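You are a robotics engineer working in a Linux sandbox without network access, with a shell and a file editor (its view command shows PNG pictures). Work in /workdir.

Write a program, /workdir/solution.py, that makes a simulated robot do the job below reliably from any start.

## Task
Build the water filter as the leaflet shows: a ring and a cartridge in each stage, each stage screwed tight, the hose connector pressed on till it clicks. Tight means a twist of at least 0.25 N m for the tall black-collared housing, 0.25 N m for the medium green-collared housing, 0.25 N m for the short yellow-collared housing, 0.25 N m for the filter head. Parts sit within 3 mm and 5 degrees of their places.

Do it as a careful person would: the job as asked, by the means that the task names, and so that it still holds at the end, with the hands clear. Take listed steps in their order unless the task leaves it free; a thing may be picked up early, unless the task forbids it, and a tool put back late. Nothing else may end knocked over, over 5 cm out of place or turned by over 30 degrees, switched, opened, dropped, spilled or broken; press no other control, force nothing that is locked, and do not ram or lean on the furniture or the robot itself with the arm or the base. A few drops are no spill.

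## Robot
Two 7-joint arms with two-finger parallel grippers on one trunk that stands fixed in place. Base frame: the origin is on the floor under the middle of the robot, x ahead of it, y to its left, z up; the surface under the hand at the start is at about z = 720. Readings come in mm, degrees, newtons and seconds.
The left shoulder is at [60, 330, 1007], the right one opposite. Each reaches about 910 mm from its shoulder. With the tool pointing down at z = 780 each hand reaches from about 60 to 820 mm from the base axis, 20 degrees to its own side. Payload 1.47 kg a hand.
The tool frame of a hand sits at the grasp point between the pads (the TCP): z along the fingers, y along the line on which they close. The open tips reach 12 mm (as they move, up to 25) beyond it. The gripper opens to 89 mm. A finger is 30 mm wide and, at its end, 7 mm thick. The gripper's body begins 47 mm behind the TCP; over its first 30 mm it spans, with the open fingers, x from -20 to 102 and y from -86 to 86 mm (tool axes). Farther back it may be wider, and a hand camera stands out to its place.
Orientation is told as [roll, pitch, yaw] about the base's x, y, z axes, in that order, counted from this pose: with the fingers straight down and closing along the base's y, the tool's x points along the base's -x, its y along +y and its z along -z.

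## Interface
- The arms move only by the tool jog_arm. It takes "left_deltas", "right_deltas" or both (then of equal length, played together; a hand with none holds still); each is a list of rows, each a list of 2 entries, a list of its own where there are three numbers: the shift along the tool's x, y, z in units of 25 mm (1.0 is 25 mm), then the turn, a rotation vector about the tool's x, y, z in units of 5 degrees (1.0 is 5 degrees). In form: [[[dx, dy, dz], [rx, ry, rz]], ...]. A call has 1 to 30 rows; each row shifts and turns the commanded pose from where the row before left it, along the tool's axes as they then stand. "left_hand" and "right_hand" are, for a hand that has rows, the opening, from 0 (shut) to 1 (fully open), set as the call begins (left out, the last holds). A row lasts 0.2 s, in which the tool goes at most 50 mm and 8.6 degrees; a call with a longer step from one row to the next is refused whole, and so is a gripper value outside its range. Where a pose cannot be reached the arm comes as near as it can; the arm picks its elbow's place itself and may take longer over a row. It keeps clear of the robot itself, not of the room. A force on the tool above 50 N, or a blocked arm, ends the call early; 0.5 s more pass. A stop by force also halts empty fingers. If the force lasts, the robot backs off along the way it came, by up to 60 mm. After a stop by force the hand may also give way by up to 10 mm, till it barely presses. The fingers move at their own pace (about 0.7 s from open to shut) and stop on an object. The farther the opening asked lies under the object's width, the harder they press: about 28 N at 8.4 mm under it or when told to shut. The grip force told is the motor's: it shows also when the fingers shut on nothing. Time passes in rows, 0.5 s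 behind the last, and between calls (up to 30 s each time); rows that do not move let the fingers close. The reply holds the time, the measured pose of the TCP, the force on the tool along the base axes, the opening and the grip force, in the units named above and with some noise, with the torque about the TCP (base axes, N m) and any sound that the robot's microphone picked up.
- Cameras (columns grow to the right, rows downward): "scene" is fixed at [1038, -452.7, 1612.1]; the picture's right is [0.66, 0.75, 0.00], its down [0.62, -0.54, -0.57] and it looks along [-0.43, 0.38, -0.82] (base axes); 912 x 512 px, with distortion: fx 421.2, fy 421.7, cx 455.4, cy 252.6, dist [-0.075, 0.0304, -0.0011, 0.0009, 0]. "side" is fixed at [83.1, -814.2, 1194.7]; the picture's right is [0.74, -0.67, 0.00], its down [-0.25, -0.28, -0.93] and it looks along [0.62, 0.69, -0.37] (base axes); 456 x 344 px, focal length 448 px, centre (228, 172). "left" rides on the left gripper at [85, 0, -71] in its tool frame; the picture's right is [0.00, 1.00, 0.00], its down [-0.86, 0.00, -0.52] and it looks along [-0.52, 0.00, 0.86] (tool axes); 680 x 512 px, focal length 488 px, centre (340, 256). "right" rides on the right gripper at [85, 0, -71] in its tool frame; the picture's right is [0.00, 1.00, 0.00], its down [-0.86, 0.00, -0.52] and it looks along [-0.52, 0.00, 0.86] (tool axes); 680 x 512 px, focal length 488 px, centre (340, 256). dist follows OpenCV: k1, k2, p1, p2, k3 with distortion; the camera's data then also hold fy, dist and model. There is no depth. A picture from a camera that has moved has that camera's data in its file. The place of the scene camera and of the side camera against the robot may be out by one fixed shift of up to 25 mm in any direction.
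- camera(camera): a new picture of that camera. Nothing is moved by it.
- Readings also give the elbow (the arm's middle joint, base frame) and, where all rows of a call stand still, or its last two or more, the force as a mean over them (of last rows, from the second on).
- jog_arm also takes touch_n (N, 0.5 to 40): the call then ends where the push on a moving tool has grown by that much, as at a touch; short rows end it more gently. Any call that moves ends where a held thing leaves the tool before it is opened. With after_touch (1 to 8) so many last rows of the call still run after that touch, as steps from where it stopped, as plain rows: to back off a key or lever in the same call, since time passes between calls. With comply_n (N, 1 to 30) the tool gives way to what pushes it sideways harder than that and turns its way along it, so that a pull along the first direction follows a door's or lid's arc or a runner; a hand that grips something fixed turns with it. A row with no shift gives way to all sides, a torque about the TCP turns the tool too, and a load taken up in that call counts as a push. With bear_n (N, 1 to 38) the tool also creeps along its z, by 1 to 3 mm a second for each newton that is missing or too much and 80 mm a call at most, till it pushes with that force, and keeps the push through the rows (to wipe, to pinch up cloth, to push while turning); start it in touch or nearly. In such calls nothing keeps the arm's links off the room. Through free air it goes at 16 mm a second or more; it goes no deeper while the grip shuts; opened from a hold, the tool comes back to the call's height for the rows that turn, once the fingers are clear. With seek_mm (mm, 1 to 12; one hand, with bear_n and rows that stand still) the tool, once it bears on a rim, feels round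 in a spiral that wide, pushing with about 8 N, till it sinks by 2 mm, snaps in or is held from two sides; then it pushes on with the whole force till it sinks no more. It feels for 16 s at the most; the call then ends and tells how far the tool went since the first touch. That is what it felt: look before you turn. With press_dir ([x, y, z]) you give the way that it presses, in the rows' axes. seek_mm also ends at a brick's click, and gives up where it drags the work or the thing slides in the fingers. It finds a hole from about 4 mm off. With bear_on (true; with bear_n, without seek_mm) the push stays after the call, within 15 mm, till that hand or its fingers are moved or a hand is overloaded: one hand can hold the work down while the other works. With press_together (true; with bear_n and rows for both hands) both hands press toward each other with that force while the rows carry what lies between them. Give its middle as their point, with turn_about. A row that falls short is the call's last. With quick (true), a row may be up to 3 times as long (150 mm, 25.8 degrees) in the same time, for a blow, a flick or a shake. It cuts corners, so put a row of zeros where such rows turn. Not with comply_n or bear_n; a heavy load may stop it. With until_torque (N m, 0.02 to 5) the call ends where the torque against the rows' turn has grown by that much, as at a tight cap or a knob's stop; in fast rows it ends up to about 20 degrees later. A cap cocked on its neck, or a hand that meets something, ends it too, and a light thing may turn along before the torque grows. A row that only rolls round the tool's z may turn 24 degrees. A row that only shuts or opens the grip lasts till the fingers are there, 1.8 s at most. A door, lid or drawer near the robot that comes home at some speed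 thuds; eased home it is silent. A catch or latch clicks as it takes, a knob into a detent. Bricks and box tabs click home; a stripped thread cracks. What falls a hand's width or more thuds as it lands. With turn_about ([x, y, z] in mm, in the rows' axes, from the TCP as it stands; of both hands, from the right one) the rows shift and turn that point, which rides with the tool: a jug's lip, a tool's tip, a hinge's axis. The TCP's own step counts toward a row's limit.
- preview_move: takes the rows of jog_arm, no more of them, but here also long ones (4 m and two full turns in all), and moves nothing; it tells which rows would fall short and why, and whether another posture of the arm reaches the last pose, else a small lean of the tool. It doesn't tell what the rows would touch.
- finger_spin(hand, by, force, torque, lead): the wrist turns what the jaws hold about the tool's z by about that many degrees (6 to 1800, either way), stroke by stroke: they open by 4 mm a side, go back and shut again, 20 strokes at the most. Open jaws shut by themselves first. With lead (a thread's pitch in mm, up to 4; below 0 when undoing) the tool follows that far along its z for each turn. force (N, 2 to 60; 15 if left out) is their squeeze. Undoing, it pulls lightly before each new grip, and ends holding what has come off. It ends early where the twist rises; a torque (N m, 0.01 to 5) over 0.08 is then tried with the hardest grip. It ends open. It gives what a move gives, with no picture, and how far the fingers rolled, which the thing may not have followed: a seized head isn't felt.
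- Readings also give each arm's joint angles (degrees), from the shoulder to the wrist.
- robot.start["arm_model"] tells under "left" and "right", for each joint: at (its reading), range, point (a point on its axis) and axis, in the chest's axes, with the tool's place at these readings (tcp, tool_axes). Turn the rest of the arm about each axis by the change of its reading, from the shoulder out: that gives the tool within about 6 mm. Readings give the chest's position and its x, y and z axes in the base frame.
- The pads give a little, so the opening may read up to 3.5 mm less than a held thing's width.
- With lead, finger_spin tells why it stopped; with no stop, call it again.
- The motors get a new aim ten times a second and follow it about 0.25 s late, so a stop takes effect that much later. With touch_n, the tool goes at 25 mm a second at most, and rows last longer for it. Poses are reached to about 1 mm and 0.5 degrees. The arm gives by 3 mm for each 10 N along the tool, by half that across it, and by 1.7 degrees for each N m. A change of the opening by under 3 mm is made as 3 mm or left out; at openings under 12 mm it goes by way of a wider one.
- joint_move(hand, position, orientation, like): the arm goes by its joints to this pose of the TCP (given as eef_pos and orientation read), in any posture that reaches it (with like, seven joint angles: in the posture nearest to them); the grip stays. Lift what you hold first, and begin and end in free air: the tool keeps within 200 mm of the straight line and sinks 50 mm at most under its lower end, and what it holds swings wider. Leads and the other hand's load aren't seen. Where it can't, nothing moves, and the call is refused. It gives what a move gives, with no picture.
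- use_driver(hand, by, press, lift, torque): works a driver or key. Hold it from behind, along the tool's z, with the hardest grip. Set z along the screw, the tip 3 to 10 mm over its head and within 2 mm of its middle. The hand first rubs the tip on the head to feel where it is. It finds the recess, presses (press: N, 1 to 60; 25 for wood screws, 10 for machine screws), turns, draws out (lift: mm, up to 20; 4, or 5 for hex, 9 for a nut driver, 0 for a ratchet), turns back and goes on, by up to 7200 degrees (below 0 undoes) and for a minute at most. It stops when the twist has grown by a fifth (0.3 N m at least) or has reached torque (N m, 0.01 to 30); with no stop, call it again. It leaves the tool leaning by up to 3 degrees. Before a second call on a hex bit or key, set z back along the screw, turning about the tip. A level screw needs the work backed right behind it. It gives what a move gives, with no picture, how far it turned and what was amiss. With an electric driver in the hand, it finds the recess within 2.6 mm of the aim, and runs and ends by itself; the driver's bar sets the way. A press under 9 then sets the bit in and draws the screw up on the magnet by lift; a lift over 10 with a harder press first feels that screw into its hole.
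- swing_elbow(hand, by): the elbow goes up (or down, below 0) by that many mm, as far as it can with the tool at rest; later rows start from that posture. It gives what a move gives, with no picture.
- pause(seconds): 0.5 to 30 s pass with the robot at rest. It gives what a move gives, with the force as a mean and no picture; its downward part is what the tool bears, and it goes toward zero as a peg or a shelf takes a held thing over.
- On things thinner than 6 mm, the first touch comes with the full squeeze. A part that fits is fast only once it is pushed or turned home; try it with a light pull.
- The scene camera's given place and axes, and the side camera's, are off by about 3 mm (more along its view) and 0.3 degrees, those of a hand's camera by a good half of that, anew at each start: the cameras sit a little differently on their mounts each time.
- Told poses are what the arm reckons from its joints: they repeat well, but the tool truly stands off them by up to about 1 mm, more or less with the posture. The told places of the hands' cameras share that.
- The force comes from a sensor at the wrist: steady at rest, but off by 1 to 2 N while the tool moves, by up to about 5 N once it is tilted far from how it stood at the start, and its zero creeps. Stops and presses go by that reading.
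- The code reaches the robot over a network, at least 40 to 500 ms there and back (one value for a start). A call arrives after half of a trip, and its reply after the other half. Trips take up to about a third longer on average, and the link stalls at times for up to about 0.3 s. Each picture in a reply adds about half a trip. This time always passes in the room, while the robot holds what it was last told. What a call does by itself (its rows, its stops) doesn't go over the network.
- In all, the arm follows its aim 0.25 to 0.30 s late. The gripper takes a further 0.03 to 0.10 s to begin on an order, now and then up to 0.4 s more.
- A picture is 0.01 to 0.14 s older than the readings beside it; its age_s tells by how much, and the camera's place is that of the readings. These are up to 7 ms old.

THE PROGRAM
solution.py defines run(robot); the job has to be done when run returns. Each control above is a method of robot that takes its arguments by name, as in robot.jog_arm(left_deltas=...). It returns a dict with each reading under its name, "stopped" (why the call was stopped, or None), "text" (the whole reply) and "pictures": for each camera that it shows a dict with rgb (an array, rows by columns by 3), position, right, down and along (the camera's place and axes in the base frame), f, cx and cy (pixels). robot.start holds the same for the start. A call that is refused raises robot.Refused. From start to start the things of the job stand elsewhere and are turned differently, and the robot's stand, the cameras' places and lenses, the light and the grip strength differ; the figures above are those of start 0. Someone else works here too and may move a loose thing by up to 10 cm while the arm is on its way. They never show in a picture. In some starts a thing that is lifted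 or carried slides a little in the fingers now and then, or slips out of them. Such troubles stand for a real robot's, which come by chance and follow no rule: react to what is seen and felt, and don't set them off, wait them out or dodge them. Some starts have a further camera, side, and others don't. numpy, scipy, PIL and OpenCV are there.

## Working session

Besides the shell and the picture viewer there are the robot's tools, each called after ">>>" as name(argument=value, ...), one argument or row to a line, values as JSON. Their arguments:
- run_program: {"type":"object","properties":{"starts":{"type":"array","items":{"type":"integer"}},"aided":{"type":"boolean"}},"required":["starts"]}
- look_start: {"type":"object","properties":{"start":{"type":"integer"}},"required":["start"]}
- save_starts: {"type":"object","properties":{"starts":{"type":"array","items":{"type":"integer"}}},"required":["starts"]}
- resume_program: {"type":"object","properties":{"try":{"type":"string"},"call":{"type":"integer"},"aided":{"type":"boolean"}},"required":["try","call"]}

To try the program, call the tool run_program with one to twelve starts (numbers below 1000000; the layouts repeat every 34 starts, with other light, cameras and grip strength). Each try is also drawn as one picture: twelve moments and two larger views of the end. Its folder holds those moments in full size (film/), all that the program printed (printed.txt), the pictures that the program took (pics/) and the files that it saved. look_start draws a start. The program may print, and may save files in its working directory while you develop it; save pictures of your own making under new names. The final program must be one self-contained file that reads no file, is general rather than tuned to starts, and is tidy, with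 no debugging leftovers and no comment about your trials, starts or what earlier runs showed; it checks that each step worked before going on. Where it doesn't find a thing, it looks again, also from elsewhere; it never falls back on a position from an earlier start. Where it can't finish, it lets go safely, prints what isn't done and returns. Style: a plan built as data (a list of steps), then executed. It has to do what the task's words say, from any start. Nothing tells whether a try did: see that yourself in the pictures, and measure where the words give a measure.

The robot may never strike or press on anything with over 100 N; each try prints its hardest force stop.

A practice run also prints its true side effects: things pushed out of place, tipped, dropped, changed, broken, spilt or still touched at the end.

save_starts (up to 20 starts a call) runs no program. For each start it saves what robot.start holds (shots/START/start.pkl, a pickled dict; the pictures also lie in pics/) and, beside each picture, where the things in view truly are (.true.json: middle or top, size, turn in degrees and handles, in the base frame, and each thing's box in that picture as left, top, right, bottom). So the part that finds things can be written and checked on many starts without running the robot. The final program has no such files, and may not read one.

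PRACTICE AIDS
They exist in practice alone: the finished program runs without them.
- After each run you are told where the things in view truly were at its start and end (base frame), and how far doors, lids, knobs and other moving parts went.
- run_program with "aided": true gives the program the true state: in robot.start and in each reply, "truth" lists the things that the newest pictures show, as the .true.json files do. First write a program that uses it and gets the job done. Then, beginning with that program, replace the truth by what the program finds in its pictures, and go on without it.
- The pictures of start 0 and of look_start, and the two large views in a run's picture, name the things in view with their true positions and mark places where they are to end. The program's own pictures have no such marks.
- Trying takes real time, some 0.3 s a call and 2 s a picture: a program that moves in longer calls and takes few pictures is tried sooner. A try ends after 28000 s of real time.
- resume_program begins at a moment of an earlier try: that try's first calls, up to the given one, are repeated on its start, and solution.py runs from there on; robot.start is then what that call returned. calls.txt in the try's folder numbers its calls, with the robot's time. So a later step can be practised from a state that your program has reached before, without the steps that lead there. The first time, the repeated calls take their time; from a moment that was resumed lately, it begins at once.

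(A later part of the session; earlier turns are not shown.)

```bash
cd /workdir && cat dev/g_plan.py
```

```text
# ---------------------------------------------------------------- building

TIGHT, TIGHT_ENOUGH = 0.5, 0.38
HARDEST_PRESS = 46.0
# Heights on the head: where the connector sits, and where the spigot ends.
SPIGOT_FOOT, SPIGOT_TOP = 29.0, HEAD.height


def tower(parts):
    """Parts that stand on one axis, as one part."""
    shape = parts[0].shape
    for part in parts[1:]:
        shape = shape.topped(part.shape, part.base[2] - parts[0].base[2])
    return Part(shape, parts[0].base)


class Builder(Worker):
    """The steps of the leaflet."""

    @property
    def crown(self):
        """The uppermost body of the filter, and the ring and the cartridge on it."""
        stack = self.room.stack
        return stack[max(i for i, part in enumerate(stack) if part.shape not in (RING, *CARTRIDGES)):]

    def seat(self, shape):
        """Where a part belongs on the filter as far as it is built."""
        body = self.crown[0]
        if shape is CONNECTOR:
            return Part(shape, body.at(SPIGOT_FOOT))
        depth = SHOULDER if shape is RING else SOCKET if shape in CARTRIDGES else THREAD_START
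        return Part(shape, body.top - depth * UP)

    def track(self, pictures, others=()):
        """Notes where the pictures show the filter. Returns whether they show it."""
        crown = tower(self.crown)
        seen = align(crown, pictures, LEVEL, 5.0, others)
        log("  track %.2f" % seen.score, (seen.base - crown.base)[:2], brief(replace(self.crown[0], base=seen.base)))  # DBG
        if seen.score > ALIGNED:
            self.room.stack = [part.moved(seen.base - crown.base, np.eye(3)) for part in self.room.stack]
        return seen.score > ALIGNED

    def search_filter(self):
        """Looks for the filter from farther off and from several sides, when it is not where it stood."""
        room, whole = self.room, tower(self.room.stack)
        stance = replace(whole, base=whole.base * UP)
        for offset, y in product((-60, 20, -140), (-100, 100)):
            rot = self.arm.facing(whole.base, offset)
            pictures = [self.view(whole.top + rot @ [45, y, -170], rot)]
            fits = [fit(guess, pictures, LEVEL, 5.0) for guess in sweep([stance], pictures, around(whole.base, 140), 6)]
            seen = likeliest([stance] + [part for part in fits if clearance(part.at(30)[None], room.loose) > 10])
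            log("  search filter %.2f" % seen.score, seen.base, [round(part.score, 2) for part in fits])  # DBG
            if seen.score > 0.25:
                room.stack = [part.moved(seen.base - whole.base, np.eye(3)) for part in room.stack]
                return
        raise Trouble("the filter is not to be seen")

    def hover(self, shape):
        """Carries the held part over its seat, seeing both in one picture. Returns the tool's axes."""
        arm = self.arm
        for _ in range(3):
            top = tower(self.room.stack).top
            rot = arm.facing(top)
            pos, rot = self.pose_for(Part(shape, top + 16 * UP), rot)
            picture = self.view(pos + rot @ [-40, 0, 0], rot)
            self.check_hold(picture)
            if self.track([picture], [self.held.moved(picture.pos, picture.rot)]):
                pos, rot = self.pose_for(self.seat(shape), rot)
                arm.move(at_height(pos, arm.aim[0][2]), rot, 1.5, step=12.0)
                return rot
            self.search_filter()
        raise Trouble("the filter is not to be seen from near by")

    def insert(self, shape, rim):
        """Lowers the held part past a rim that stands so high over its seat, feeling round if it catches."""
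        arm, rot = self.arm, self.hover(shape)
        free, past = arm.force, max(rim - 5, 2.5)
        for aside in (np.zeros(3), *(1.2 * heading(yaw) for yaw in (0, 180, 90, 270))):
            goal = self.seat(shape).moved(aside, np.eye(3))
            self.lower(goal, rot, 5.0, max(rim + 4, 10))
            if self.height_over(goal) > past:
                arm.bear(free + 8 * UP)
                arm.bear(free)
                log("  eased %.1f" % self.height_over(goal))  # DBG
            if self.height_over(goal) <= past:
                return
        raise Trouble(f"the {shape.name} caught on the rim")

    def examine(self, part):
        """Looks at a part just left on the filter. Builds it in if it is seated, else returns it as seen."""
        top = at_height(self.crown[0].base, max(part.top[2], self.crown[0].top[2]))
        pictures = self.views(top, self.arm.facing(top), 60.0)
        seen = self.recognise(self.seat(part.shape), pictures, part) or self.recognise(part, pictures)
        self.track(pictures, [seen or part])
        seat = self.seat(part.shape)
        log("  seat off", seen and seen.centre - seat.centre)  # DBG
        play = 4.0 if part.shape in CARTRIDGES else 2.6
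        if seen and length((seen.centre - seat.centre) * [1, 1, 0.8]) < play and seen.tilt < 4.5:
            self.room.update(part, None)
            self.room.stack.append(seat)
            self.track(pictures)
            return None
        self.room.update(part, seen or part)
        return seen or part

    # ---- the steps

    def look_for(self, shape):
        """Brings both arms to their sides, elbows up, and looks over the table."""
        for arm in self.arms:
            arm.repose(arm.rest, arm.facing(arm.rest))
        self.find(shape)

    def set_out(self, shape):
        """Slides the foot, which is too heavy to lift, to the front, where both arms reach it from above."""
        for _ in range(12):
            foot, grasp = self.locate(shape)
            way = self.room.next_push(foot)
            if grasp and not way.any():
                self.room.update(foot, None)
                self.room.stack = [Part(shape, at_height(foot.base, TABLE))]
                return
            if grasp and self.seize(foot, grasp):
                stopped = self.arm.shift(self.arm.aim[0] + way, step=5.0, touch=35.0)  # DBG
                log("  slid", way, self.arm.pos, self.arm.force, stopped and DBG["why"])  # DBG
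                way = 0 * way  # DBG
                self.arm.shift(self.arm.aim[0] + way, step=5.0, touch=35.0)
                self.let_go()
        raise Trouble(f"the {shape.name} does not slide to the front")

    def calibrate(self, shape):
        """Learns how each camera sits on its hand, by looking at the foot from all round."""
        if not self.room.stack:
            self.set_out(shape)
        for arm in sorted(self.arms, key=lambda arm: arm is not self.arm):
            self.use(arm)
            foot = self.room.stack[0]
            pictures = [self.view(foot.top + height * UP, arm.facing(foot.top, offset), FULL_OPENING)
                        for offset, height in ((-40, 60), (-110, 140), (175, 60), (105, 140), (35, 60))]
            if not self.track(pictures[-1:]):
                self.search_filter()
                self.room.update(None, self.room.stack.pop())
                raise Trouble(f"the {shape.name} has moved")
            arm.camera_error = mount_error(self.room.stack[0], pictures)
            log("  camera", arm.camera_error)  # DBG
            self.track(pictures)

    def settle_ring(self):
        """Pushes a ring down that hangs on the uppermost neck. Returns whether one lies on its shoulder."""
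        arm, opening = self.arm, 47.0
        for _ in range(2):
            for ring in self.room.loose:
                if ring.shape is RING and length((ring.base - self.crown[0].base)[:2]) < 4.5:
                    pos = self.seat(RING).top + tip_reach(opening) * UP
                    rot = min((downward(bearing(ring.axis) + side) for side in (90, -90)),
                              key=lambda rot: strain(arm, pos, rot))
                    self.travel(pos + 22 * UP, rot, 0.5, opening)
                    arm.shift(pos, step=1.5, touch=5.0)
                    arm.shift(pos + 60 * UP, step=12.0)
                    self.examine(ring)
        return self.room.stack[-1].shape is RING

    def lay(self, shape):
        """Drops a ring round the uppermost neck."""
        if not self.holding and self.settle_ring():
            return
        self.fetch(shape)
        rot = self.hover(shape)
        self.lower(Part(shape, self.crown[0].top + 1.0 * UP), rot, 0.0)
        self.grasp = replace(self.grasp, opening=16.0)
        self.examine(self.let_go())
        if not self.settle_ring():
            raise Trouble("the ring does not lie on its shoulder")

    def put(self, shape):
        """Sets a cartridge into the uppermost socket, or a collar onto the uppermost neck."""
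        if self.room.stack[-1].shape is shape:
            return
        self.fetch(shape)
        self.insert(shape, SOCKET if shape in CARTRIDGES else THREAD_START)
        if self.examine(self.let_go()):
            raise Trouble(f"the {shape.name} does not sit in its place")

    def tighten(self, press):
        """Turns the gripped part slowly while pressing the filter down. Returns the twist that it takes."""
        arm, twists = self.arm, [0.0]
        free_force, free_twist = arm.force, arm.twist
        arm.grip(0.0)
        while arm.wrist_room(1) > 30 and twists[-1] < 0.12:
            arm.bear(free_force + press * UP)
            stopped = arm.roll(min(arm.wrist_room(1) - 25, 84), 3.0, PITCH, until_torque=0.12)
            arm.bear(free_force + press * UP)
            log("    slow J7 %.1f z %.1f twist %.2f" % (arm.read("joint angles")[6], arm.pos[2], arm.twist - free_twist), arm.force, bool(stopped))  # DBG
            for count in range(16 if stopped else 0):
                arm.roll(min(max((TIGHT - twists[-1]) * 6, 1 + count / 3), 2.5), 1.0)
                twists.append(arm.twist - free_twist)
                if min(twists[-2:]) > TIGHT - 0.08 or twists[-1] > TIGHT + 0.1 or count > 2 and twists[-1] < 0.12:
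                    break
        log("    twists", " ".join("%.2f" % t for t in twists), arm.force, "z %.1f" % arm.pos[2])  # DBG
        arm.bear(free_force)
        return max(map(min, twists, twists[1:] + twists[-1:]))

    def look_down_on(self, part):
        """The uppermost part as it is seen from above."""
        top = part.top
        pictures = self.views(top, self.arm.facing(top), 60.0)
        seen = self.recognise(part, pictures, self.room.stack[-1])
        if not seen or seen.tilt > 5:
            self.search_filter()
            raise Trouble(f"the {part.shape.name} is not where it was")
        return seen

    def screw(self, shape):
        """Screws the uppermost part down, stroke by stroke, and checks that it went all the way."""
        arm, (height, width) = self.arm, shape.hold
        part, travel = self.room.stack[-1], THREAD_END - THREAD_START
        seen = self.look_down_on(part)
        log("  yaws", yaws())  # DBG
        down = np.clip(part.base[2] - seen.base[2] - 2, 0, travel)
        pos = at_height(seen.top, part.base[2] - down + height + tip_reach(width))
        lowest = part.base[2] - travel + height + tip_reach(width) - 3
        self.travel(pos + 35 * UP, arm.facing(pos), 0.5, width + 9)
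        if arm.shift(pos + UP, step=4.0, touch=4.0):
            raise Trouble(f"the fingers met the {shape.name} too early")
        quick, twist = (0 if down > 1 else 3), 0.0
        for _ in range(7):
            arm.roll(8 - arm.wrist_room(-1), 23.0)
            arm.reach(pos, downward(bearing(-arm.rot[:, 0])), 0.4)
            if quick:
                arm.grip(0.0)
                stopped = arm.roll(min(arm.wrist_room(1), 330), 11.8, PITCH, 5.0, until_torque=0.2)
                quick = 0 if stopped else quick - 1
                log("    quick J7 %.1f z %.1f w %.1f twist %.2f" % (arm.read("joint angles")[6], arm.pos[2], arm.opening, arm.twist), arm.force, bool(stopped))  # DBG
            else:
                arm.shift(at_height(pos, lowest), step=1.5, touch=4.0)
                twist = self.tighten(12.0 if shape is HEAD else 20.0)
            if abs(arm.opening - width) > 4:
                raise Trouble(f"the fingers lost the {shape.name}")
            pos = at_height(pos, arm.pos[2] + 0.5)
            arm.grip(width + 9)
            arm.shift(pos)
            if twist > TIGHT_ENOUGH:
                break
        arm.shift(pos + 45 * UP, step=12.0)
        home = replace(part, base=part.base - travel * UP)
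        seen = self.look_down_on(home)
        log("  screwed twist %.2f" % twist, seen.base - home.base, yaws())  # DBG
        if twist < TIGHT_ENOUGH or seen.base[2] - home.base[2] > 3.0:
            raise Trouble(f"the {shape.name} is not screwed down tight")
        self.room.stack[-1] = home

    def press(self, shape):
        """Presses the connector onto the spigot till it clicks."""
        self.fetch(shape)
        arm = self.arm
        free, self.link.heard = arm.force, ""
        self.insert(shape, SPIGOT_TOP - SPIGOT_FOOT)
        for _ in range(30):
            push = arm.force - free
            if "snap" in self.link.heard or push[2] > HARDEST_PRESS:
                break
            step = np.clip((HARDEST_PRESS - push[2]) / 4, 1.0, 3.0)
            arm.shift(arm.aim[0] + at_height(push * GIVE, -step), step=1.5, touch=30.0)
            log("    press %.1f" % self.height_over(self.seat(shape)), arm.force - free, self.link.heard)  # DBG
        arm.bear(free)
        if "snap" not in self.link.heard and self.height_over(self.seat(shape)) > 1.5:
            raise Trouble(f"the {shape.name} did not click")
        if self.examine(self.let_go()):
            raise Trouble(f"the {shape.name} does not sit in its place")

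    # ---- troubles

    def recover(self, keep):
        """Frees the hand after a trouble. With keep, a part held from above stays in it."""
        arm = self.arm
        arm.jog([STILL] * 3)
        if self.held and self.held.shape is FOOT:
            self.let_go()
        elif self.holding:
            arm.shift(arm.aim[0] + 25 * UP, step=8.0)
            if not (keep and self.grasp.from_above):
                self.set_down()
        elif self.held:
            lost, self.held = self.held.moved(arm.pos, arm.rot), None
            arm.shift(arm.aim[0] + 30 * UP, step=12.0)
            self.room.update(None, lost)
            if self.room.stack and length((lost.base - self.crown[0].base)[:2]) < 20:
                self.examine(lost)
            else:
                self.search(lost)
        else:
            if arm.read("finger_force") > 5:
                arm.grip(arm.opening + 12)
            arm.shift(arm.aim[0] - 50 * arm.rot[:, 2], step=12.0)

    def withdraw(self):
        """Lowers what is still held till it rests, lets go of it and takes the arm aside."""
        try:
            if self.holding:
                self.arm.shift(at_height(self.arm.pos, TABLE + 15), step=4.0, touch=4.0)
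                self.let_go()
            self.park()
        except Trouble as trouble:
            print(f"while withdrawing: {trouble}")


def stage(cartridge, cover):
    return [(Builder.lay, RING), (Builder.put, cartridge), (Builder.put, cover), (Builder.screw, cover)]


PLAN = [
    (Builder.look_for, FOOT),
    (Builder.set_out, FOOT),
    (Builder.calibrate, FOOT),
    *stage(CARBON, TALL),
    *stage(ZEOLITE, MEDIUM),
    *stage(FELT, SHORT),
    *stage(MESH, HEAD),
    (Builder.press, CONNECTOR),
]


def attempt(builder, action, shape):
    """Tries a step a few times. Returns whether it worked."""
    for keep in (True, True, False, True, False):
        try:
            log("STEP", action.__name__, shape.name)  # DBG
            action(builder, shape)
            return True
        except Trouble as trouble:
            print(f"{action.__name__} {shape.name}: {trouble}")
        try:
            builder.recover(keep)
        except Trouble as trouble:
            print(f"while recovering: {trouble}")
    return False


def run(robot):
    builder = Builder(robot)
    start_log(builder)  # DBG
    left = list(PLAN)
    while left and attempt(builder, *left[0]):
        left.pop(0)
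    builder.withdraw()
    if left:
        print("Not done:", ", ".join(f"{action.__name__} {shape.name}" for action, shape in left))
    else:
        print("The filter is built.")
    end_log()  # DBG
```

```bash
cd /workdir && cat dev/e_room.py
```

```text
# ------------------------------------------------------- room and planning

FOOT_BULK = Shape("foot", ((0, 14, 0, 96), (14, 48, 0, 64), (48, 52, 0, 27.5), (52, 65, 0, 21.2)))
RAILS = Shape("rails", ((-8, 0, 0, 42),))
RING_OFFSET = 22.8
BOARD_TOP, RIM_TOP = TABLE + 10, TABLE + 17.5
BACKDROP = np.radians(36)


def bulk(part):
    """The part with all that sticks out of it."""
    return replace(part, shape=FOOT_BULK) if part.shape is FOOT else part


def clearance(points, parts):
    """How far the points stay from the parts, up to 50."""
    low, high = points.min(0) - 130, points.max(0) + 130
    return min([part.gap(points) for part in parts
                if (low < part.base).all() and (part.base < high).all()] + [50.0])


def box_points(low, high, spacing):
    counts = np.ceil(np.subtract(high, low) / spacing).astype(int) + 1
    indices = np.indices(counts).reshape(3, -1).T
    indices = indices[((indices == 0) | (indices == counts - 1)).any(1)]
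    return low + indices / (counts - 1) * np.subtract(high, low)


@lru_cache
def hand_points(opening):
    """Points on the fingers, and points on the rest of the hand, in the tool frame."""
    span = max(opening / 2 + 42, 62)
    fingers = [box_points(low, high, 8) for low, high in finger_boxes(opening)]
    rest = [box_points([-20, -span, -110], [20, span, -47], 14),
            box_points([20, -55, -110], [102, 55, -47], 14),
            box_points([-48, -60, -290], [48, 60, -110], 24)]
    for side in (-1, 1):
        corners = [[-18, side * (opening / 2 + 8), -47], [18, side * (opening / 2 + 30), -20]]
        rest.append(box_points(*np.sort(corners, 0), 12))
    return np.vstack(fingers), np.vstack(rest)


@dataclass(frozen=True, eq=False)
class Grasp:
    """A pose of the tool, the width of what it holds there, and how wide it opens for that.

    A part held from above can be fitted. Else it is stood up first, or laid where that can be done.
    """

    pos: np.ndarray
    rot: np.ndarray
    width: float
    opening: float
    from_above: bool = False
    cost: float = 0.0
    lays: bool = False

    def landing_axis(self, part):
        """The axis with which the part is set down."""
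        if not self.lays:
            return UP
        return unit(at_height(part.axis if part.tilt < 135 else -self.rot[:, 2], 0))

    def likeness(self, pos, rot):
        """How nearly another pose puts the fingers at the same places: 0 to 1."""
        apart = (length(pos - self.pos) + 20 * length(rot[:, 2] - self.rot[:, 2])
                 + self.opening / 2 * length(np.cross(rot[:, 1], self.rot[:, 1])))
        return max(1 - apart / 25, 0)


class Room:
    """What stands on the table, and where that leaves room for the hands.

    The strip in front of the parts is bare. Beside and behind them unknown things may stand.
    """

    def __init__(self, parts):
        self.loose, self.stack, self.misses, self.mirages = list(parts), [], [], []
        self.rails = [Part(RAILS, part.base) for part in parts if part.shape is RING]
        centres = np.array([part.centre for part in parts if part.shape is not CONNECTOR])
        self.front = min(part.centre[0] for part in parts) - 55
        self.sides = centres[:, 1].min() - 90, centres[:, 1].max() + 90
        self.back = max(self.depth(part) for part in parts)
        self.outposts = [part.centre[:2] for part in parts if part.shape is CONNECTOR]

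    @staticmethod
    def depth(part):
        """Where the foot of a board would be that leans back and just touches the part."""
        x, _, z = part.outside(bulk(part).shape.hull).T
        return (x - (z - TABLE) * np.tan(BACKDROP)).max()

    @property
    def skyline(self):
        """The height of the tallest loose part."""
        return max([part.outside(part.shape.hull)[:, 2].max() for part in self.loose] + [RIM_TOP])

    def others(self, part):
        return [other for other in self.loose + self.stack if other is not part]

    def update(self, old, new):
        self.loose = [part for part in self.loose if part is not old] + ([new] if new else [])

    def widen(self, part):
        """Notes that nothing unknown stands where this part surely is."""
        self.back = max(self.back, self.depth(part))
        if not self.sides[0] + 70 < part.centre[1] < self.sides[1] - 70:
            self.outposts.append(part.centre[:2])

    def gap(self, points, skip=None):
        """How far the points stay from the known things and all that may stick out of them."""
        return clearance(points, map(bulk, self.others(skip) + self.rails))

    def margin(self, points):
        """How far the points stay from where unknown things may stand."""
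        x, y, z = points.T
        aside = np.min([np.maximum(self.sides[0] - y, y - self.sides[1])]
                       + [np.hypot(x - u, y - v) - 90 for u, v in self.outposts], axis=0)
        beyond = np.maximum(x - self.back, aside)
        return np.maximum((z - TABLE) * np.sin(BACKDROP) - beyond * np.cos(BACKDROP), z - TABLE - 220).min()

    def headroom(self, points, top=RIM_TOP):
        """How far the points stay above the table, and above the board and the tray."""
        return (points[:, 2] - np.where(points[:, 0] < self.front, TABLE, top)).min()

    def risk(self, pos, rot, opening, part):
        """A cost for having the open hand round a part in this pose; infinite if it would hit."""
        fingers, rest = (points @ rot.T + pos for points in hand_points(round(opening)))
        floor, height = fingers[:, 2].min() - part.lowest, self.headroom(rest)
        if floor < (-1 if part.shape is RING else 2) or height < 6:
            return np.inf
        tips = fingers + 6 * UP if part.shape is RING else fingers
        near, wide = self.gap(tips, part), min(self.gap(rest, part), bulk(part).gap(rest))
        margins = self.margin(fingers), self.margin(rest)
        if wide < 4 or min(margins) < -25 or near < 1 and clearance(tips, self.others(part)) < 1:
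            return np.inf
        lacks = (6 - near if near >= 1 else 12, 15 - wide, 15 - height, 1 - margins[0], 2 - margins[1],
                 min(2 - self.headroom(fingers), 3), -self.headroom(fingers, BOARD_TOP))
        return (float(np.maximum(lacks, 0) @ (0.3, 0.1, 0.1, 0.4, 0.25, 0.3, 0.25))
                + sum(2.5 * miss.likeness(pos, rot) for miss in self.misses))

    def next_push(self, foot):
        """The foot's next move toward its place in front: first out from among the parts, then aside."""
        place = np.clip([self.front - 105, foot.base[1]], [385, -20], [460, 70])
        for axis, left in zip(np.eye(3), place - foot.base[:2]):
            if abs(left) > 15:
                return axis * left / np.ceil(abs(left) / 135)
        return np.zeros(3)

    def spots(self, arm, near):
        """Bare places in front, the nearest to a point first."""
        xs = np.arange(self.front - 45, max(self.front - 130, 360), -35)
        ys = np.arange(self.sides[0] + 90, self.sides[1] - 70, 30)
        spots = [np.array([x, y, TABLE]) for x, y in product(xs, ys)]
        spots = [spot for spot in spots if self.gap(circle(30, 8, 12) + spot) > 25
                 and 330 < length(at_height(arm.chain.shoulder, TABLE) - spot) < 600]
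        return sorted(spots, key=lambda spot: length(spot - near))


def strain(arm, pos, rot):
    """A cost for the arm's posture at a pose; infinite out of reach, or close to the resting arm."""
    apart = length((pos - WRIST_TO_TCP * rot[:, 2] - arm.rest * [1, -1, 1])[:2])
    joints = arm.chain.posture(pos + 12 * heading(arm.outward(pos)), rot)
    if joints is None or abs(joints[6]) > 160 or apart < 220:
        return np.inf
    _, _, _, elbow, forearm, wrist, roll = joints
    return (abs(forearm) / 150 + max(abs(wrist - 70) - 35, 0) / 40 + max(20 - wrist, 0) / 8
            + max(elbow - 145, 0) / 10 + abs(roll + 120 * arm.chain.roll_sign) / 400
            + max(abs(roll) - 130, 0) / 60 + max(300 - apart, 0) / 50)


def top_grasps(part):
    """Grasps along the part's axis."""
    height, width = part.shape.hold
    axis = part.axis if part.tilt > 8 else UP
    base = at_height(part.base, TABLE) if part.shape is FOOT else part.base
    pos = base + height * part.axis + tip_reach(width) * axis
    for yaw, slack in product(range(0, 360, 10) if part.tilt < 40 else (), (16, 9)):
        yield Grasp(pos, swing(UP, axis) @ downward(yaw), width, width + slack, True, (16 - slack) / 14)


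def wall_grasps(ring):
    """Grasps of a ring's wall.

    A level one is best taken between the rails that it lies on. A leaning one is taken
    where it is highest, or with the hand leaning too.
    """
    width, leaning = RING.hold[1], ring.tilt > 4
    axis = ring.axis * np.sign(ring.axis[2]) if leaning else UP
    tilt, downhill = angle(axis, UP), heading(bearing(axis))
    leans = [0] * (tilt < 30) + [min(tilt, 50)] * leaning
    for lean, yaw, side in product(leans, range(0, 360, 10), (1, -1)):
        rot = turn(np.cross(UP, downhill), lean) @ downward(yaw)
        outward = unit(side * rot[:, 1] - side * (rot[:, 1] @ axis) * axis)
        depth = 2 + 10 * abs(rot[:, 0] @ axis)
        pos = ring.centre + RING_OFFSET * outward + (depth - tip_reach(width)) * rot[:, 2]
        cost = 1.5 if lean else 3 * (1 + outward @ downhill) if leaning else 0.8 * abs(outward[0])
        if cost < 2:
            yield Grasp(pos, rot, width, width + 9, True, cost)


def side_grasps(part, rot):
    """Grasps with the given tool axes that close across the part, or on its two ends."""
    shape = part.shape
    if abs(rot[:, 1] @ part.axis) > 0.9:
        for x, depth in product((0, -8, 8), (3, 7)):
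            pos = part.centre - rot @ [x, 0, tip_reach(shape.height) - depth]
            yield Grasp(pos, rot, shape.height, shape.height + 11, cost=1.5 - depth / 14)
        return
    heights = np.arange(0.5, shape.height)
    radii = np.array([max((r for low, high, _, r in shape.sizes if low < z < high), default=0) for z in heights])
    for radius in {round(r) for r in radii if 10 < r < 30}:
        zone = np.abs(radii - radius) < 1.1
        width = 2 * radii[zone].max()
        closed = hand_points(round(width + 2))[0]
        for height, x, depth in product(np.percentile(heights[zone], (20, 50, 80)), (0, -9, 9), (3.5, 8)):
            pos = part.at(height) - rot @ [x, 0, tip_reach(width) - depth]
            sideways, _, deep = ((part.at(heights[:, None]) - pos) @ rot).T
            between = (np.abs(sideways) < 15) & (deep < tip_reach(width))
            touching = heights[zone & (np.abs(sideways) < 14) & (deep < tip_reach(width) - 2)]
            if (len(touching) >= 6 and radii[between].max() <= width / 2
                    and bulk(part).gap(closed @ rot.T + pos) > 0):
                lever = abs(touching.mean() - 0.5 * shape.height) * np.sin(np.radians(part.tilt))
                cost = max(16 - len(touching), 0) / 8 + (8 - depth) / 10 + lever / 30
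                yield Grasp(pos, rot, width, width + 12, cost=cost)


def side_axes(part):
    """Tool axes from which the part might be taken other than along its axis."""
    approaches = [-UP] + [turn(heading(yaw), lean) @ -UP
                          for lean, yaw in product((10, 20, 30, 40, 55), range(0, 360, 15))]
    if part.lying:
        approaches += [turn(np.cross(UP, part.axis), -lean) @ -part.axis for lean in (30, 35, 40, 50, 55, 60, 90)]
    for z in approaches:
        if 8 < angle(z, part.axis) < 172:
            pairs = [(unit(np.cross(part.axis, z)), z)]
            if part.shape.height < 52 and abs(z @ part.axis) < 0.1:
                pairs.append((part.axis, unit(z - (z @ part.axis) * part.axis)))
            for (y, along), sign in product(pairs, (1, -1)):
                yield np.column_stack([np.cross(sign * y, along), sign * y, along])


def turned(part, grasp, axis):
    """The held part and the tool's pose when the part is set down at the origin with that axis."""
    held, rot = part.seen_from(grasp.pos, grasp.rot), swing(part.axis, axis) @ grasp.rot
    goal = resting(part.shape, axis, TABLE)
    return goal, goal.base - rot @ held.base, rot


def hand_heights(pos, rot, opening):
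    """How far the fingers and the rest of the hand are above the table."""
    return [(points @ rot[2]).min() + pos[2] - TABLE for points in hand_points(round(opening))]


def landing_risk(part, grasp):
    """A cost for how near the hand comes to the table when it sets the part down."""
    fingers, rest = hand_heights(*turned(part, grasp, grasp.landing_axis(part))[1:], grasp.opening)
    if fingers < 1.5 or rest < 8:
        return np.inf
    return max(18 - rest, 0) / 8 + max(5 - fingers, 0) / 3 + (part.shape in CARTRIDGES and fingers < SOCKET + 2)


def best_top_grasp(room, arm, part):
    options = [replace(grasp, cost=grasp.cost + room.risk(grasp.pos, grasp.rot, grasp.opening, part))
               for grasp in (wall_grasps if part.shape is RING else top_grasps)(part)]
    best = None
    for grasp in sorted(options, key=lambda grasp: grasp.cost):
        if grasp.cost < (best.cost if best else np.inf):
            cost = (grasp.cost + strain(arm, grasp.pos - 40 * grasp.rot[:, 2], grasp.rot)
                    + length(rotvec(arm.rot.T @ grasp.rot)) / 200)
            if cost < (best.cost if best else np.inf):
                best = replace(grasp, cost=cost)
    return best


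def best_pushing_grasp(room, arm, foot):
    """The best grasp of the foot's neck with one finger behind it; else it would roll out as it is pushed."""
    way, (height, width), options = room.next_push(foot), FOOT.hold, []
    for side, lean in product((90, -90), (0, -8, 8, -16, 16) if way.any() else ()):
        rot = turn(way, lean) @ downward(bearing(way) + side)
        pos = at_height(foot.top, TABLE + height + abs(lean) / 6) - tip_reach(width) * rot[:, 2]
        cost = (abs(lean) / 8 + room.risk(pos, rot, width + 16, foot) + length(rotvec(arm.rot.T @ rot)) / 200
                + strain(arm, pos - 40 * rot[:, 2], rot) + strain(arm, pos + way, rot))
        if cost < np.inf:
            options.append(Grasp(pos, rot, width, width + 16, True, cost))
    return min(options, key=lambda grasp: grasp.cost, default=None)


def best_side_grasp(room, arm, part, lays):
    """The best grasp after which the part can be stood up, or laid down."""
    best, limit = None, 12.0
    options = [(angle(rot[:, 2], -UP) / 25 + length(rotvec(arm.rot.T @ rot)) / 300, rot) for rot in side_axes(part)]
    for cost, rot in sorted(options, key=lambda option: option[0]):
        landing = swing(part.axis, Grasp(part.centre, rot, 0, 0, lays=lays).landing_axis(part)) @ rot
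        if cost > limit or angle(landing[:, 2], -UP) > 62:
            continue
        cost += strain(arm, part.centre - 25 * rot[:, 2], rot)
        for grasp in side_grasps(part, rot) if cost < limit else ():
            grasp = replace(grasp, lays=lays)
            total = cost + grasp.cost + landing_risk(part, grasp)
            if total < limit:
                total += room.risk(grasp.pos, rot, grasp.opening, part)
            if total < limit:
                best, limit = replace(grasp, cost=total), total
    return best


def uprighting_cost(room, arm, part):
    """A cost for taking a lying part from its top's side, to stand it up."""
    y = unit(np.cross(UP, part.axis))
    rot = turn(y, 30) @ downward(bearing(-part.axis))
    risk = room.risk(part.centre - 22 * rot[:, 2], rot, 2 * part.shape.radius + 12, part)
    return min(risk + strain(arm, part.centre - 110 * rot[:, 2], rot), 20)


def landings(room, arm, part, grasp, axis):
    """Ways to set the grasped part down in front, best first: the part there, and the tool's pose."""
    goal, pos, rot = turned(part, grasp, axis)
    fingers, rest = hand_heights(pos, rot, grasp.opening)
    lift, options = max(2.5 - fingers, 6.5 - rest, 0) * UP, []
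    for (rank, spot), yaw in product(enumerate(room.spots(arm, part.centre)[:24]), range(-180, 180, 20)):
        spin, shift = turn(UP, yaw), at_height(spot, 0)
        placed, pose = goal.moved(shift, spin), (shift + lift + spin @ pos, spin @ rot)
        cost = rank / 12 + abs(yaw) / 300 + room.risk(*pose, grasp.opening, placed)
        if cost < np.inf:
            cost += strain(arm, pose[0] - 25 * pose[1][:, 2], pose[1])
            cost += uprighting_cost(room, arm, placed) if grasp.lays else 0
            options.append((cost, goal.moved(shift + lift, spin), *pose))
    return [option[1:] for option in sorted(options, key=lambda option: option[0]) if option[0] < np.inf]


def choose_grasp(room, arm, part):
    """The grasp that leads soonest to having the part in the hand from above, or None."""
    grasp = part.shape is FOOT and best_pushing_grasp(room, arm, part) or best_top_grasp(room, arm, part)
    if grasp or part.shape is RING:
        return grasp
    grasp = best_side_grasp(room, arm, part, False) if part.tilt < 135 else None
    if part.tilt < 45 or grasp and (grasp.cost < 5.5 or part.centre[0] < room.front):
        return grasp
    return best_side_grasp(room, arm, part, True) or grasp
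```

```bash
cd /workdir && cat dev/c_vision.py; cat build.py; cat tmp/s.sh; ls; ls runs 2>/dev/null | tail -5
```

```text
# ------------------------------------------------------------------ vision

CAMERA_MOUNT = np.array([85.0, 0.0, -71.0])
# Ranges of hue, saturation and brightness, the last as a share of the picture's bright level.
COLOURS = {
    "white": ((-60, 300), (0.0, 0.3), (0.33, 9.0)),
    "plate": ((-60, 300), (0.0, 0.2), (0.33, 9.0)),
    "black": ((-60, 300), (0.0, 1.0), (0.0, 0.245)),
    "grey": ((-60, 300), (0.0, 0.33), (0.15, 0.8)),
    "steel": ((-60, 300), (0.0, 0.45), (0.22, 0.7)),
    "moss": ((42, 170), (0.05, 0.45), (0.16, 0.55)),
    "ochre": ((30, 58), (0.42, 1.0), (0.15, 0.8)),
    "yellow": ((35, 85), (0.55, 1.0), (0.15, 9.0)),
    "green": ((98, 170), (0.2, 1.0), (0.16, 0.8)),
    "blue": ((195, 245), (0.45, 1.0), (0.1, 9.0)),
    "orange": ((10, 32), (0.66, 1.0), (0.2, 9.0)),
    "red": ((-15, 11), (0.5, 1.0), (0.2, 9.0)),
}
FREE, UPRIGHT, LEVEL = np.ones(5), np.array([1.0, 1, 1, 0, 0]), np.array([1.0, 1, 0, 0, 0])
UNSHIFTED = np.zeros((1, 3))


def blur(image, sigma):
    return cv2.GaussianBlur(image, (0, 0), sigma)


def sample(image, pixels):
    return cv2.remap(image, np.asarray(pixels, np.float32), None, cv2.INTER_LINEAR)


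def doubled(normals):
    """Unit vectors at twice the angle, which are the same for opposite normals."""
    x, y = normals.T
    return np.stack([x * x - y * y, 2 * x * y], -1)


def thinned(items, count):
    return items[::int(np.ceil(len(items) / count))]


def finger_boxes(opening):
    """Boxes round the two fingers in the tool frame, each as its lowest and highest corner."""
    tip, inner = tip_reach(opening), opening / 2
    return [np.sort([[-width, side * inner, -50], [width, side * (inner + thickness), tip - back]], 0)
            for side in (-1, 1) for width, thickness, back in ((15, 8, 0), (16, 14, 20))]


class Picture:
    """A picture of a hand camera, with the hand's pose at that moment."""

    def __init__(self, data, pos, rot, opening, error):
        self.data, self.pos, self.rot, self.opening = data, pos, rot, opening
        self.middle = np.array([data["cx"], data["cy"]]) - 0.5
        self.masks = {}
        self.mount(error)

    def mount(self, error):
        """Places the camera, given how far it is shifted and turned on the hand."""
        self.eye = self.pos + self.rot @ (CAMERA_MOUNT + error[:3])
        axes = np.array([self.data[name] for name in ("right", "down", "along")])
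        self.axes = axes @ turn(self.rot @ error[3:], length(error[3:])).T

    @cached_property
    def edges(self):
        """How much of an edge each pixel is, whatever its contrast, as a doubled normal."""
        image = blur(np.sqrt(self.data["rgb"] + np.float32(6)), 0.8)
        gx, gy = cv2.Sobel(image, -1, 1, 0) / 8, cv2.Sobel(image, -1, 0, 1) / 8
        xx, yy, xy = (gx * gx).sum(2), (gy * gy).sum(2), (gx * gy).sum(2)
        size = np.sqrt(xx + yy) + 1e-4
        strength = 2 * np.tanh(size / (blur(size, 3) + 0.12) / 2)
        return np.dstack([xx - yy, 2 * xy]) * (strength / size ** 2)[..., None]

    @cached_property
    def soft_edges(self):
        return blur(self.edges, 1.6)

    @cached_property
    def hsv(self):
        image = blur(self.data["rgb"].astype(np.float32), 0.8)
        hsv = cv2.cvtColor(image / np.percentile(image[::8, ::8].max(2), 90), cv2.COLOR_RGB2HSV)
        hsv[..., 0] = (hsv[..., 0] + 60) % 360 - 60
        return hsv

    def mask(self, colour, lit, margin=0):
        """Where the picture has that colour, or has it within so many pixels.

        A side that is turned up to the light (lit) may be brighter.
        """
        if (colour, lit, margin) not in self.masks:
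            low, high = np.transpose(COLOURS[colour])
            mask = cv2.inRange(self.hsv, low, high * [1, 1, 1.7 if lit else 1]) // 255
            self.masks[colour, lit, margin] = cv2.dilate(mask, np.ones((2 * margin + 1,) * 2))
        return self.masks[colour, lit, margin]

    def project(self, points):
        rays = (points - self.eye) @ self.axes.T
        return self.middle + self.data["f"] * rays[..., :2] / np.maximum(rays[..., 2:], 1)

    def read(self, image, points, shifts):
        """The image's values at the points, for each shift of them."""
        rays = (np.float32(self.axes @ (points - self.eye).T)[:, None]
                + np.float32(self.axes @ shifts.T)[..., None])
        columns, rows = rays[:2] * (self.data["f"] / rays[2]) + np.float32(self.middle)[:, None, None]
        return cv2.remap(image, columns, rows, cv2.INTER_NEAREST)

    def frames(self, points, margin=0.985):
        return (np.abs(self.project(points) / self.middle - 1) < margin).all(-1)

    def visible(self, part, local, others=()):
        """Which of a part's own points are in the frame with nothing known in front of them."""
        points = part.outside(local)
        shown = self.frames(points) & ~part.shape.hides(local, part.inside(self.eye))
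        for other in others:
            shown &= ~other.shape.hides(other.inside(points), other.inside(self.eye))
        start, eye = (points - self.pos) @ self.rot, (self.eye - self.pos) @ self.rot
        for box in finger_boxes(self.opening):
            ends = (box[:, None] - start) / (eye - start + 1e-6)
            shown &= np.maximum(ends.min(0).max(1), 0) > ends.max(0).min(1)
        return shown

    def outline(self, part, others=()):
        """Evenly spread visible edge points of a part, and the edges' normals in the picture."""
        local, directions = part.shape.outline(part.inside(self.eye))
        shown = self.visible(part, local, others)
        points, directions = part.outside(local[shown]), directions[shown] @ part.frame.T
        pixels = self.project(points)
        along = self.project(points + directions) - pixels
        kept = np.sort(np.unique(pixels // 3 @ [1, 1000], return_index=True)[1])
        return points[kept], unit(along[kept])[:, ::-1] * [1, -1]


class EdgeFit:
    """A part's edges in some pictures, and how well they fit as the part is nudged.

    A nudge is a shift along x, y and z, and a lean about the part's two cross axes.
    """

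    STEP = 0.5

    def __init__(self, part, pictures, reach, others):
        self.part, self.pivot = part, part.at(0.7 * part.shape.height)
        self.lean = 2 / np.hypot(part.shape.height, part.shape.radius)
        self.scale = max(p.data["f"] / length(part.centre - p.eye) for p in pictures)
        count = int((1.5 * reach * self.scale + 3) / self.STEP)
        self.offsets = np.arange(-count, count + 1) * self.STEP
        slopes, profiles = [np.zeros((0, 5))], [np.zeros((0, len(self.offsets)), np.float32)]
        for picture in pictures:
            points, normals = picture.outline(part, others)
            if len(points) < 10:
                continue
            pixels = picture.project(points)
            leans = [np.cross(axis, points - self.pivot) * self.lean for axis in part.frame.T[:2]]
            slopes.append(np.column_stack([((picture.project(points + move) - pixels) * normals).sum(1)
                                           for move in (*np.eye(3), *leans)]))
            edges = sample(picture.edges, pixels[:, None] + self.offsets[:, None] * normals[:, None])
            profiles.append(np.float32((edges * doubled(normals)[:, None]).sum(2)))
        self.slopes, self.profiles = np.vstack(slopes), np.vstack(profiles)

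    def strengths(self, nudges, sigma=0.01):
        profiles = cv2.GaussianBlur(self.profiles, (0, 1), sigma / self.STEP)
        places = (nudges @ self.slopes.T - self.offsets[0]) / self.STEP + 0.5
        places = np.clip(places.astype(int), 0, len(self.offsets) - 1)
        return profiles[np.arange(len(profiles)), places].sum(1) / (len(profiles) + 40)

    def climb(self, nudge, freedom):
        """The nearest best nudge: each point is drawn to the edge beside it."""
        pulls, slopes = np.maximum(self.profiles, 0) ** 3, self.slopes * freedom
        for _ in range(6):
            gaps = self.offsets - (self.slopes @ nudge)[:, None]
            weights = pulls * np.exp(-0.5 * (gaps / 1.3) ** 2)
            stiffness = (slopes.T * weights.sum(1)) @ slopes + 2 * np.eye(5)
            nudge = nudge + 1.5 * np.linalg.solve(stiffness, slopes.T @ (weights * gaps).sum(1))
        return nudge

    def best(self, freedom, reach):
        nudge, random = np.zeros(5), np.random.default_rng(0)
        while reach > 0.4:
            trials = nudge + np.vstack([np.zeros(5), random.normal(size=(400, 5)) * freedom * reach / 2])
            nudge = trials[self.strengths(trials, 0.2 * reach * self.scale).argmax()]
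            reach /= 2
        nudge = self.climb(nudge, freedom)
        lean = np.degrees(self.part.frame[:, :2] @ nudge[3:] * self.lean)
        rot = turn(lean, length(lean))
        return Part(self.part.shape, self.pivot + nudge[:3] + rot @ (self.part.base - self.pivot),
                    rot @ self.part.axis, float(self.strengths(nudge[None])[0]))


def colour_match(part, pictures, shifts=UNSHIFTED, others=()):
    """For each shift of the part, how well its colours agree with the pictures: 0.2 to 1."""
    points, normals, colours = part.shape.skin
    hits = {colour: [np.tile([0, 1], (len(shifts), 1))] for colour in COLOURS.keys() & set(colours)}
    for picture in pictures:
        facing = (unit(part.inside(picture.eye) - points) * normals).sum(1) > 0.3
        shown = facing & picture.visible(part, points, others)
        for colour in hits.keys() & set(colours[shown]):
            chosen = part.outside(thinned(points[shown & (colours == colour)], 20))
            hits[colour].append(picture.read(picture.mask(colour, part.lying), chosen, shifts))
    shares = np.array([np.hstack(hit).mean(1) for hit in hits.values()])
    return 0.2 + 0.4 * (shares.min(0) + shares.mean(0))


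def edge_match(part, pictures, shifts):
    """For each shift of the part, roughly how well its edges agree with the pictures."""
    total, count = np.zeros(len(shifts)), 40
    for picture in pictures:
        points, normals = picture.outline(part)
        if len(points) > 20:
            chosen = thinned(np.arange(len(points)), 90)
            edges = picture.read(picture.soft_edges, points[chosen], shifts).reshape(len(shifts), -1)
            total += edges @ np.float32(doubled(normals[chosen]).ravel()) * len(points) / len(chosen)
            count += len(points)
    return total / count


def align(part, pictures, freedom=FREE, reach=4.0, others=()):
    """The part, moved by up to about reach till its edges lie on those in the pictures."""
    for span in (reach, reach / 2, 0.4):
        edges = EdgeFit(part, pictures, span, others)
        if not len(edges.slopes):
            return replace(part, score=0.0)
        part = edges.best(freedom, span)
    return part


def fit(part, pictures, freedom=FREE, reach=4.0):
    """The aligned part, scored by its colours as well."""
    part = align(part, pictures, freedom, reach)
    return replace(part, score=part.score * float(colour_match(part, pictures)[0]))


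def sweep(stances, pictures, area, count):
    """The likeliest places in an area for a part that rests in one of the stances."""
    step, tile, shape = 3.0, 24, stances[0].shape
    grid = np.stack(np.meshgrid(*(np.arange(*ends, step) for ends in area), [0], indexing="ij"), -1)[:, :, 0]
    scores = np.zeros((len(stances), *grid.shape[:2]))
    for i, j in product(range(0, grid.shape[0], tile), range(0, grid.shape[1], tile)):
        window = np.s_[i:i + tile, j:j + tile]
        middle = grid[window].mean((0, 1))
        shifts, centre = (grid[window] - middle).reshape(-1, 3), middle + stances[0].centre
        views = [p for p in pictures if p.frames(centre, 1.1)]
        if not any(p.read(p.mask(shape.colour, stances[0].lying, 24), centre[None], shifts).any() for p in views):
            continue
        for stance, score in zip(stances, scores):
            part = replace(stance, base=stance.base + middle)
            match = edge_match(part, views, shifts) * colour_match(part, views, shifts)
            score[window] = match.reshape(score[window].shape)
    best = scores.max(0)
    peaks = np.argwhere((best == maximum_filter(best, 5)) & (best > 0.08))
    for i, j in peaks[np.argsort(-best[tuple(peaks.T)])[:count]]:
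        stance = stances[scores[:, i, j].argmax()]
        yield replace(stance, base=stance.base + grid[i, j], score=best[i, j])


def resting_tilts(shape):
    """The tilts at which a toppled shape comes to rest by itself."""
    if shape in CARTRIDGES:
        return (90,)
    return {FOOT: (), RING: (), HEAD: (90, 132, 180)}.get(shape, (90, 180))


def stances(shape, toppled):
    """The ways in which a shape may rest: upright, or toppled. A ring may lean on something."""
    rises = {FOOT: [0], RING: [3, 10, 17]}.get(shape, [5])
    axes = [UP]
    if toppled and shape is RING:
        axes = [turn(heading(yaw), tilt) @ UP for tilt, yaw in product((30, 55, 80), range(0, 360, 30))]
    elif toppled:
        yaws = range(180 if shape in CARTRIDGES else 0, 360, 18)
        axes = [turn(heading(yaw), tilt) @ UP for tilt in resting_tilts(shape)
                for yaw in (yaws if tilt < 180 else [0])]
    return [resting(shape, axis, TABLE + rise) for axis, rise in product(axes, rises)]


def doubted(part, mirages):
    """The part, scored lower if it leans oddly, or if it was looked for there and was not there."""
    odd = min(abs(part.tilt - tilt) for tilt in (0, *resting_tilts(part.shape))) > 15
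    misses = sum(other.shape is part.shape and length(other.centre - part.centre) < 25 for other in mirages)
    return replace(part, score=part.score * 0.75 ** odd * 0.7 ** misses)


def leanings(part):
    """The part, and the part leaning well over to each side."""
    axes = [turn(heading(yaw), 22) @ part.axis for yaw in range(0, 360, 60)]
    return [part] + [Part(part.shape, part.top - axis * part.shape.height, axis) for axis in axes]


def likeliest(parts):
    return max(parts, key=lambda part: part.score)


def assign(shapes, guesses):
    """The best choice among the guesses of one part for each shape, each at its own place."""
    places = []
    for part in sorted(guesses, key=lambda part: -part.score):
        place = next((place for place in places if length(part.centre - place[0].centre) < 24), None)
        if place is None:
            places.append([part])
        else:
            place.append(part)
    options = [[next((part for part in place if part.shape is shape), None) for place in places]
               for shape in shapes]
    scores = [[part.score if part else 0 for part in row] for row in options]
    return [options[i][j] for i, j in zip(*linear_sum_assignment(scores, maximize=True)) if options[i][j]]


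def identify(shapes, pictures, area, taken=(), mirages=()):
    """The parts of the given shapes that the pictures show in an area, away from those taken."""
    guesses, found = [], []
    for toppled in (False, True):
        sure = [part.shape for part in found if part.score > 0.5]
        for shape in dict.fromkeys(shapes):
            kin = next((family for family in (HOUSINGS, CARTRIDGES) if shape in family), [shape])
            if any(sure.count(other) < shapes.count(other) for other in kin) and stances(shape, toppled):
                count = 6 + 2 * shapes.count(shape) + sum(other.shape is shape for other in taken)
                fits = [fit(guess, pictures, FREE, 6.0)
                        for guess in sweep(stances(shape, toppled), pictures, area, count)]
                fits = [part for part in fits if all(other.gap(part.centre[None]) > 6 * (other.shape is not FOOT)
                                                     for other in taken)]
                fits.sort(key=lambda part: -part.score)
                fits += [likeliest(fit(guess, pictures) for guess in leanings(part))
                         for part in fits[:2] if part.tilt > 5]
                guesses += [doubted(part, mirages) for part in fits]
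        found = assign(shapes, [part for part in guesses if part.score > 0.22 and -14 < part.lowest - TABLE < 28])
    return found


def mount_error(foot, pictures):
    """How a camera sits on its hand, from pictures of the standing foot taken from many sides."""
    error, spread = np.zeros(6), np.array([1.8] * 3 + [0.3] * 3 + [50] * 2)
    for reach in (5.0, 1.5):
        rows, misses = [np.diag(1 / spread)], [-np.r_[error, 0, 0] / spread]
        for picture in pictures:
            seen = align(align(foot, [picture], LEVEL, reach), [picture], UPRIGHT, 1.0)
            ray = seen.top - picture.eye
            weight = (np.eye(3) - 0.85 * np.outer(unit(ray), unit(ray))) / 0.15 * (seen.score > 0.35)
            turns = np.cross(picture.rot.T, ray).T * np.radians(1)
            rows.append(weight @ np.hstack([picture.rot, turns, -np.eye(3)[:, :2]]))
            misses.append(weight @ (foot.top - seen.top))
        rows, misses = np.vstack(rows), np.concatenate(misses)
        change = np.linalg.lstsq(rows, misses, rcond=None)[0]
        error, foot = error + change[:6], replace(foot, base=foot.base + [*change[6:], 0])
        for picture in pictures:
            picture.mount(error)
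    if np.abs(rows @ change - misses).max() > 6 or sum(row.any() for row in rows[8::3]) < 4:
        raise Trouble("the pictures of the foot do not agree")
    return error


import glob,sys
final='final' in sys.argv
src=''.join(open(f).read() for f in sorted(glob.glob('/workdir/dev/[a-g]_*.py')))
if final: src=''.join(l for l in src.splitlines(True) if not l.rstrip().endswith('# DBG'))
else: src+=open('/workdir/dev/z_dbg.py').read()
if 'stress' in sys.argv: src+=open('/workdir/dev/z_stress.py').read()
if 'search' in sys.argv: src+=open('/workdir/dev/z_search.py').read()
compile(src,'s','exec'); open('/workdir/solution.py','w').write(src); print(len(src.splitlines()),'lines')
#!/bin/bash
# s.sh RUN : troubles of each try
for d in /workdir/runs/$1_*; do echo "== $(basename $d)"; grep -v "^ *[0-9]* *[0-9]* *! .*{'stops so far" $d/printed.txt | grep -E "^[a-zA-Z]|search|survey|narrowing|eased|held thing| short [0-9.]*$|heard" | grep -v "survey 14 of 14\|'heard': 'snap'" | cut -c1-${2:-170}; done
build.py
dev
dev_019
dev_022
dev_025
dev_029
pics
runs
shots
solution.py
start0
tmp
029_start94
029_start95
029_start96
029_start97
029_start98
```

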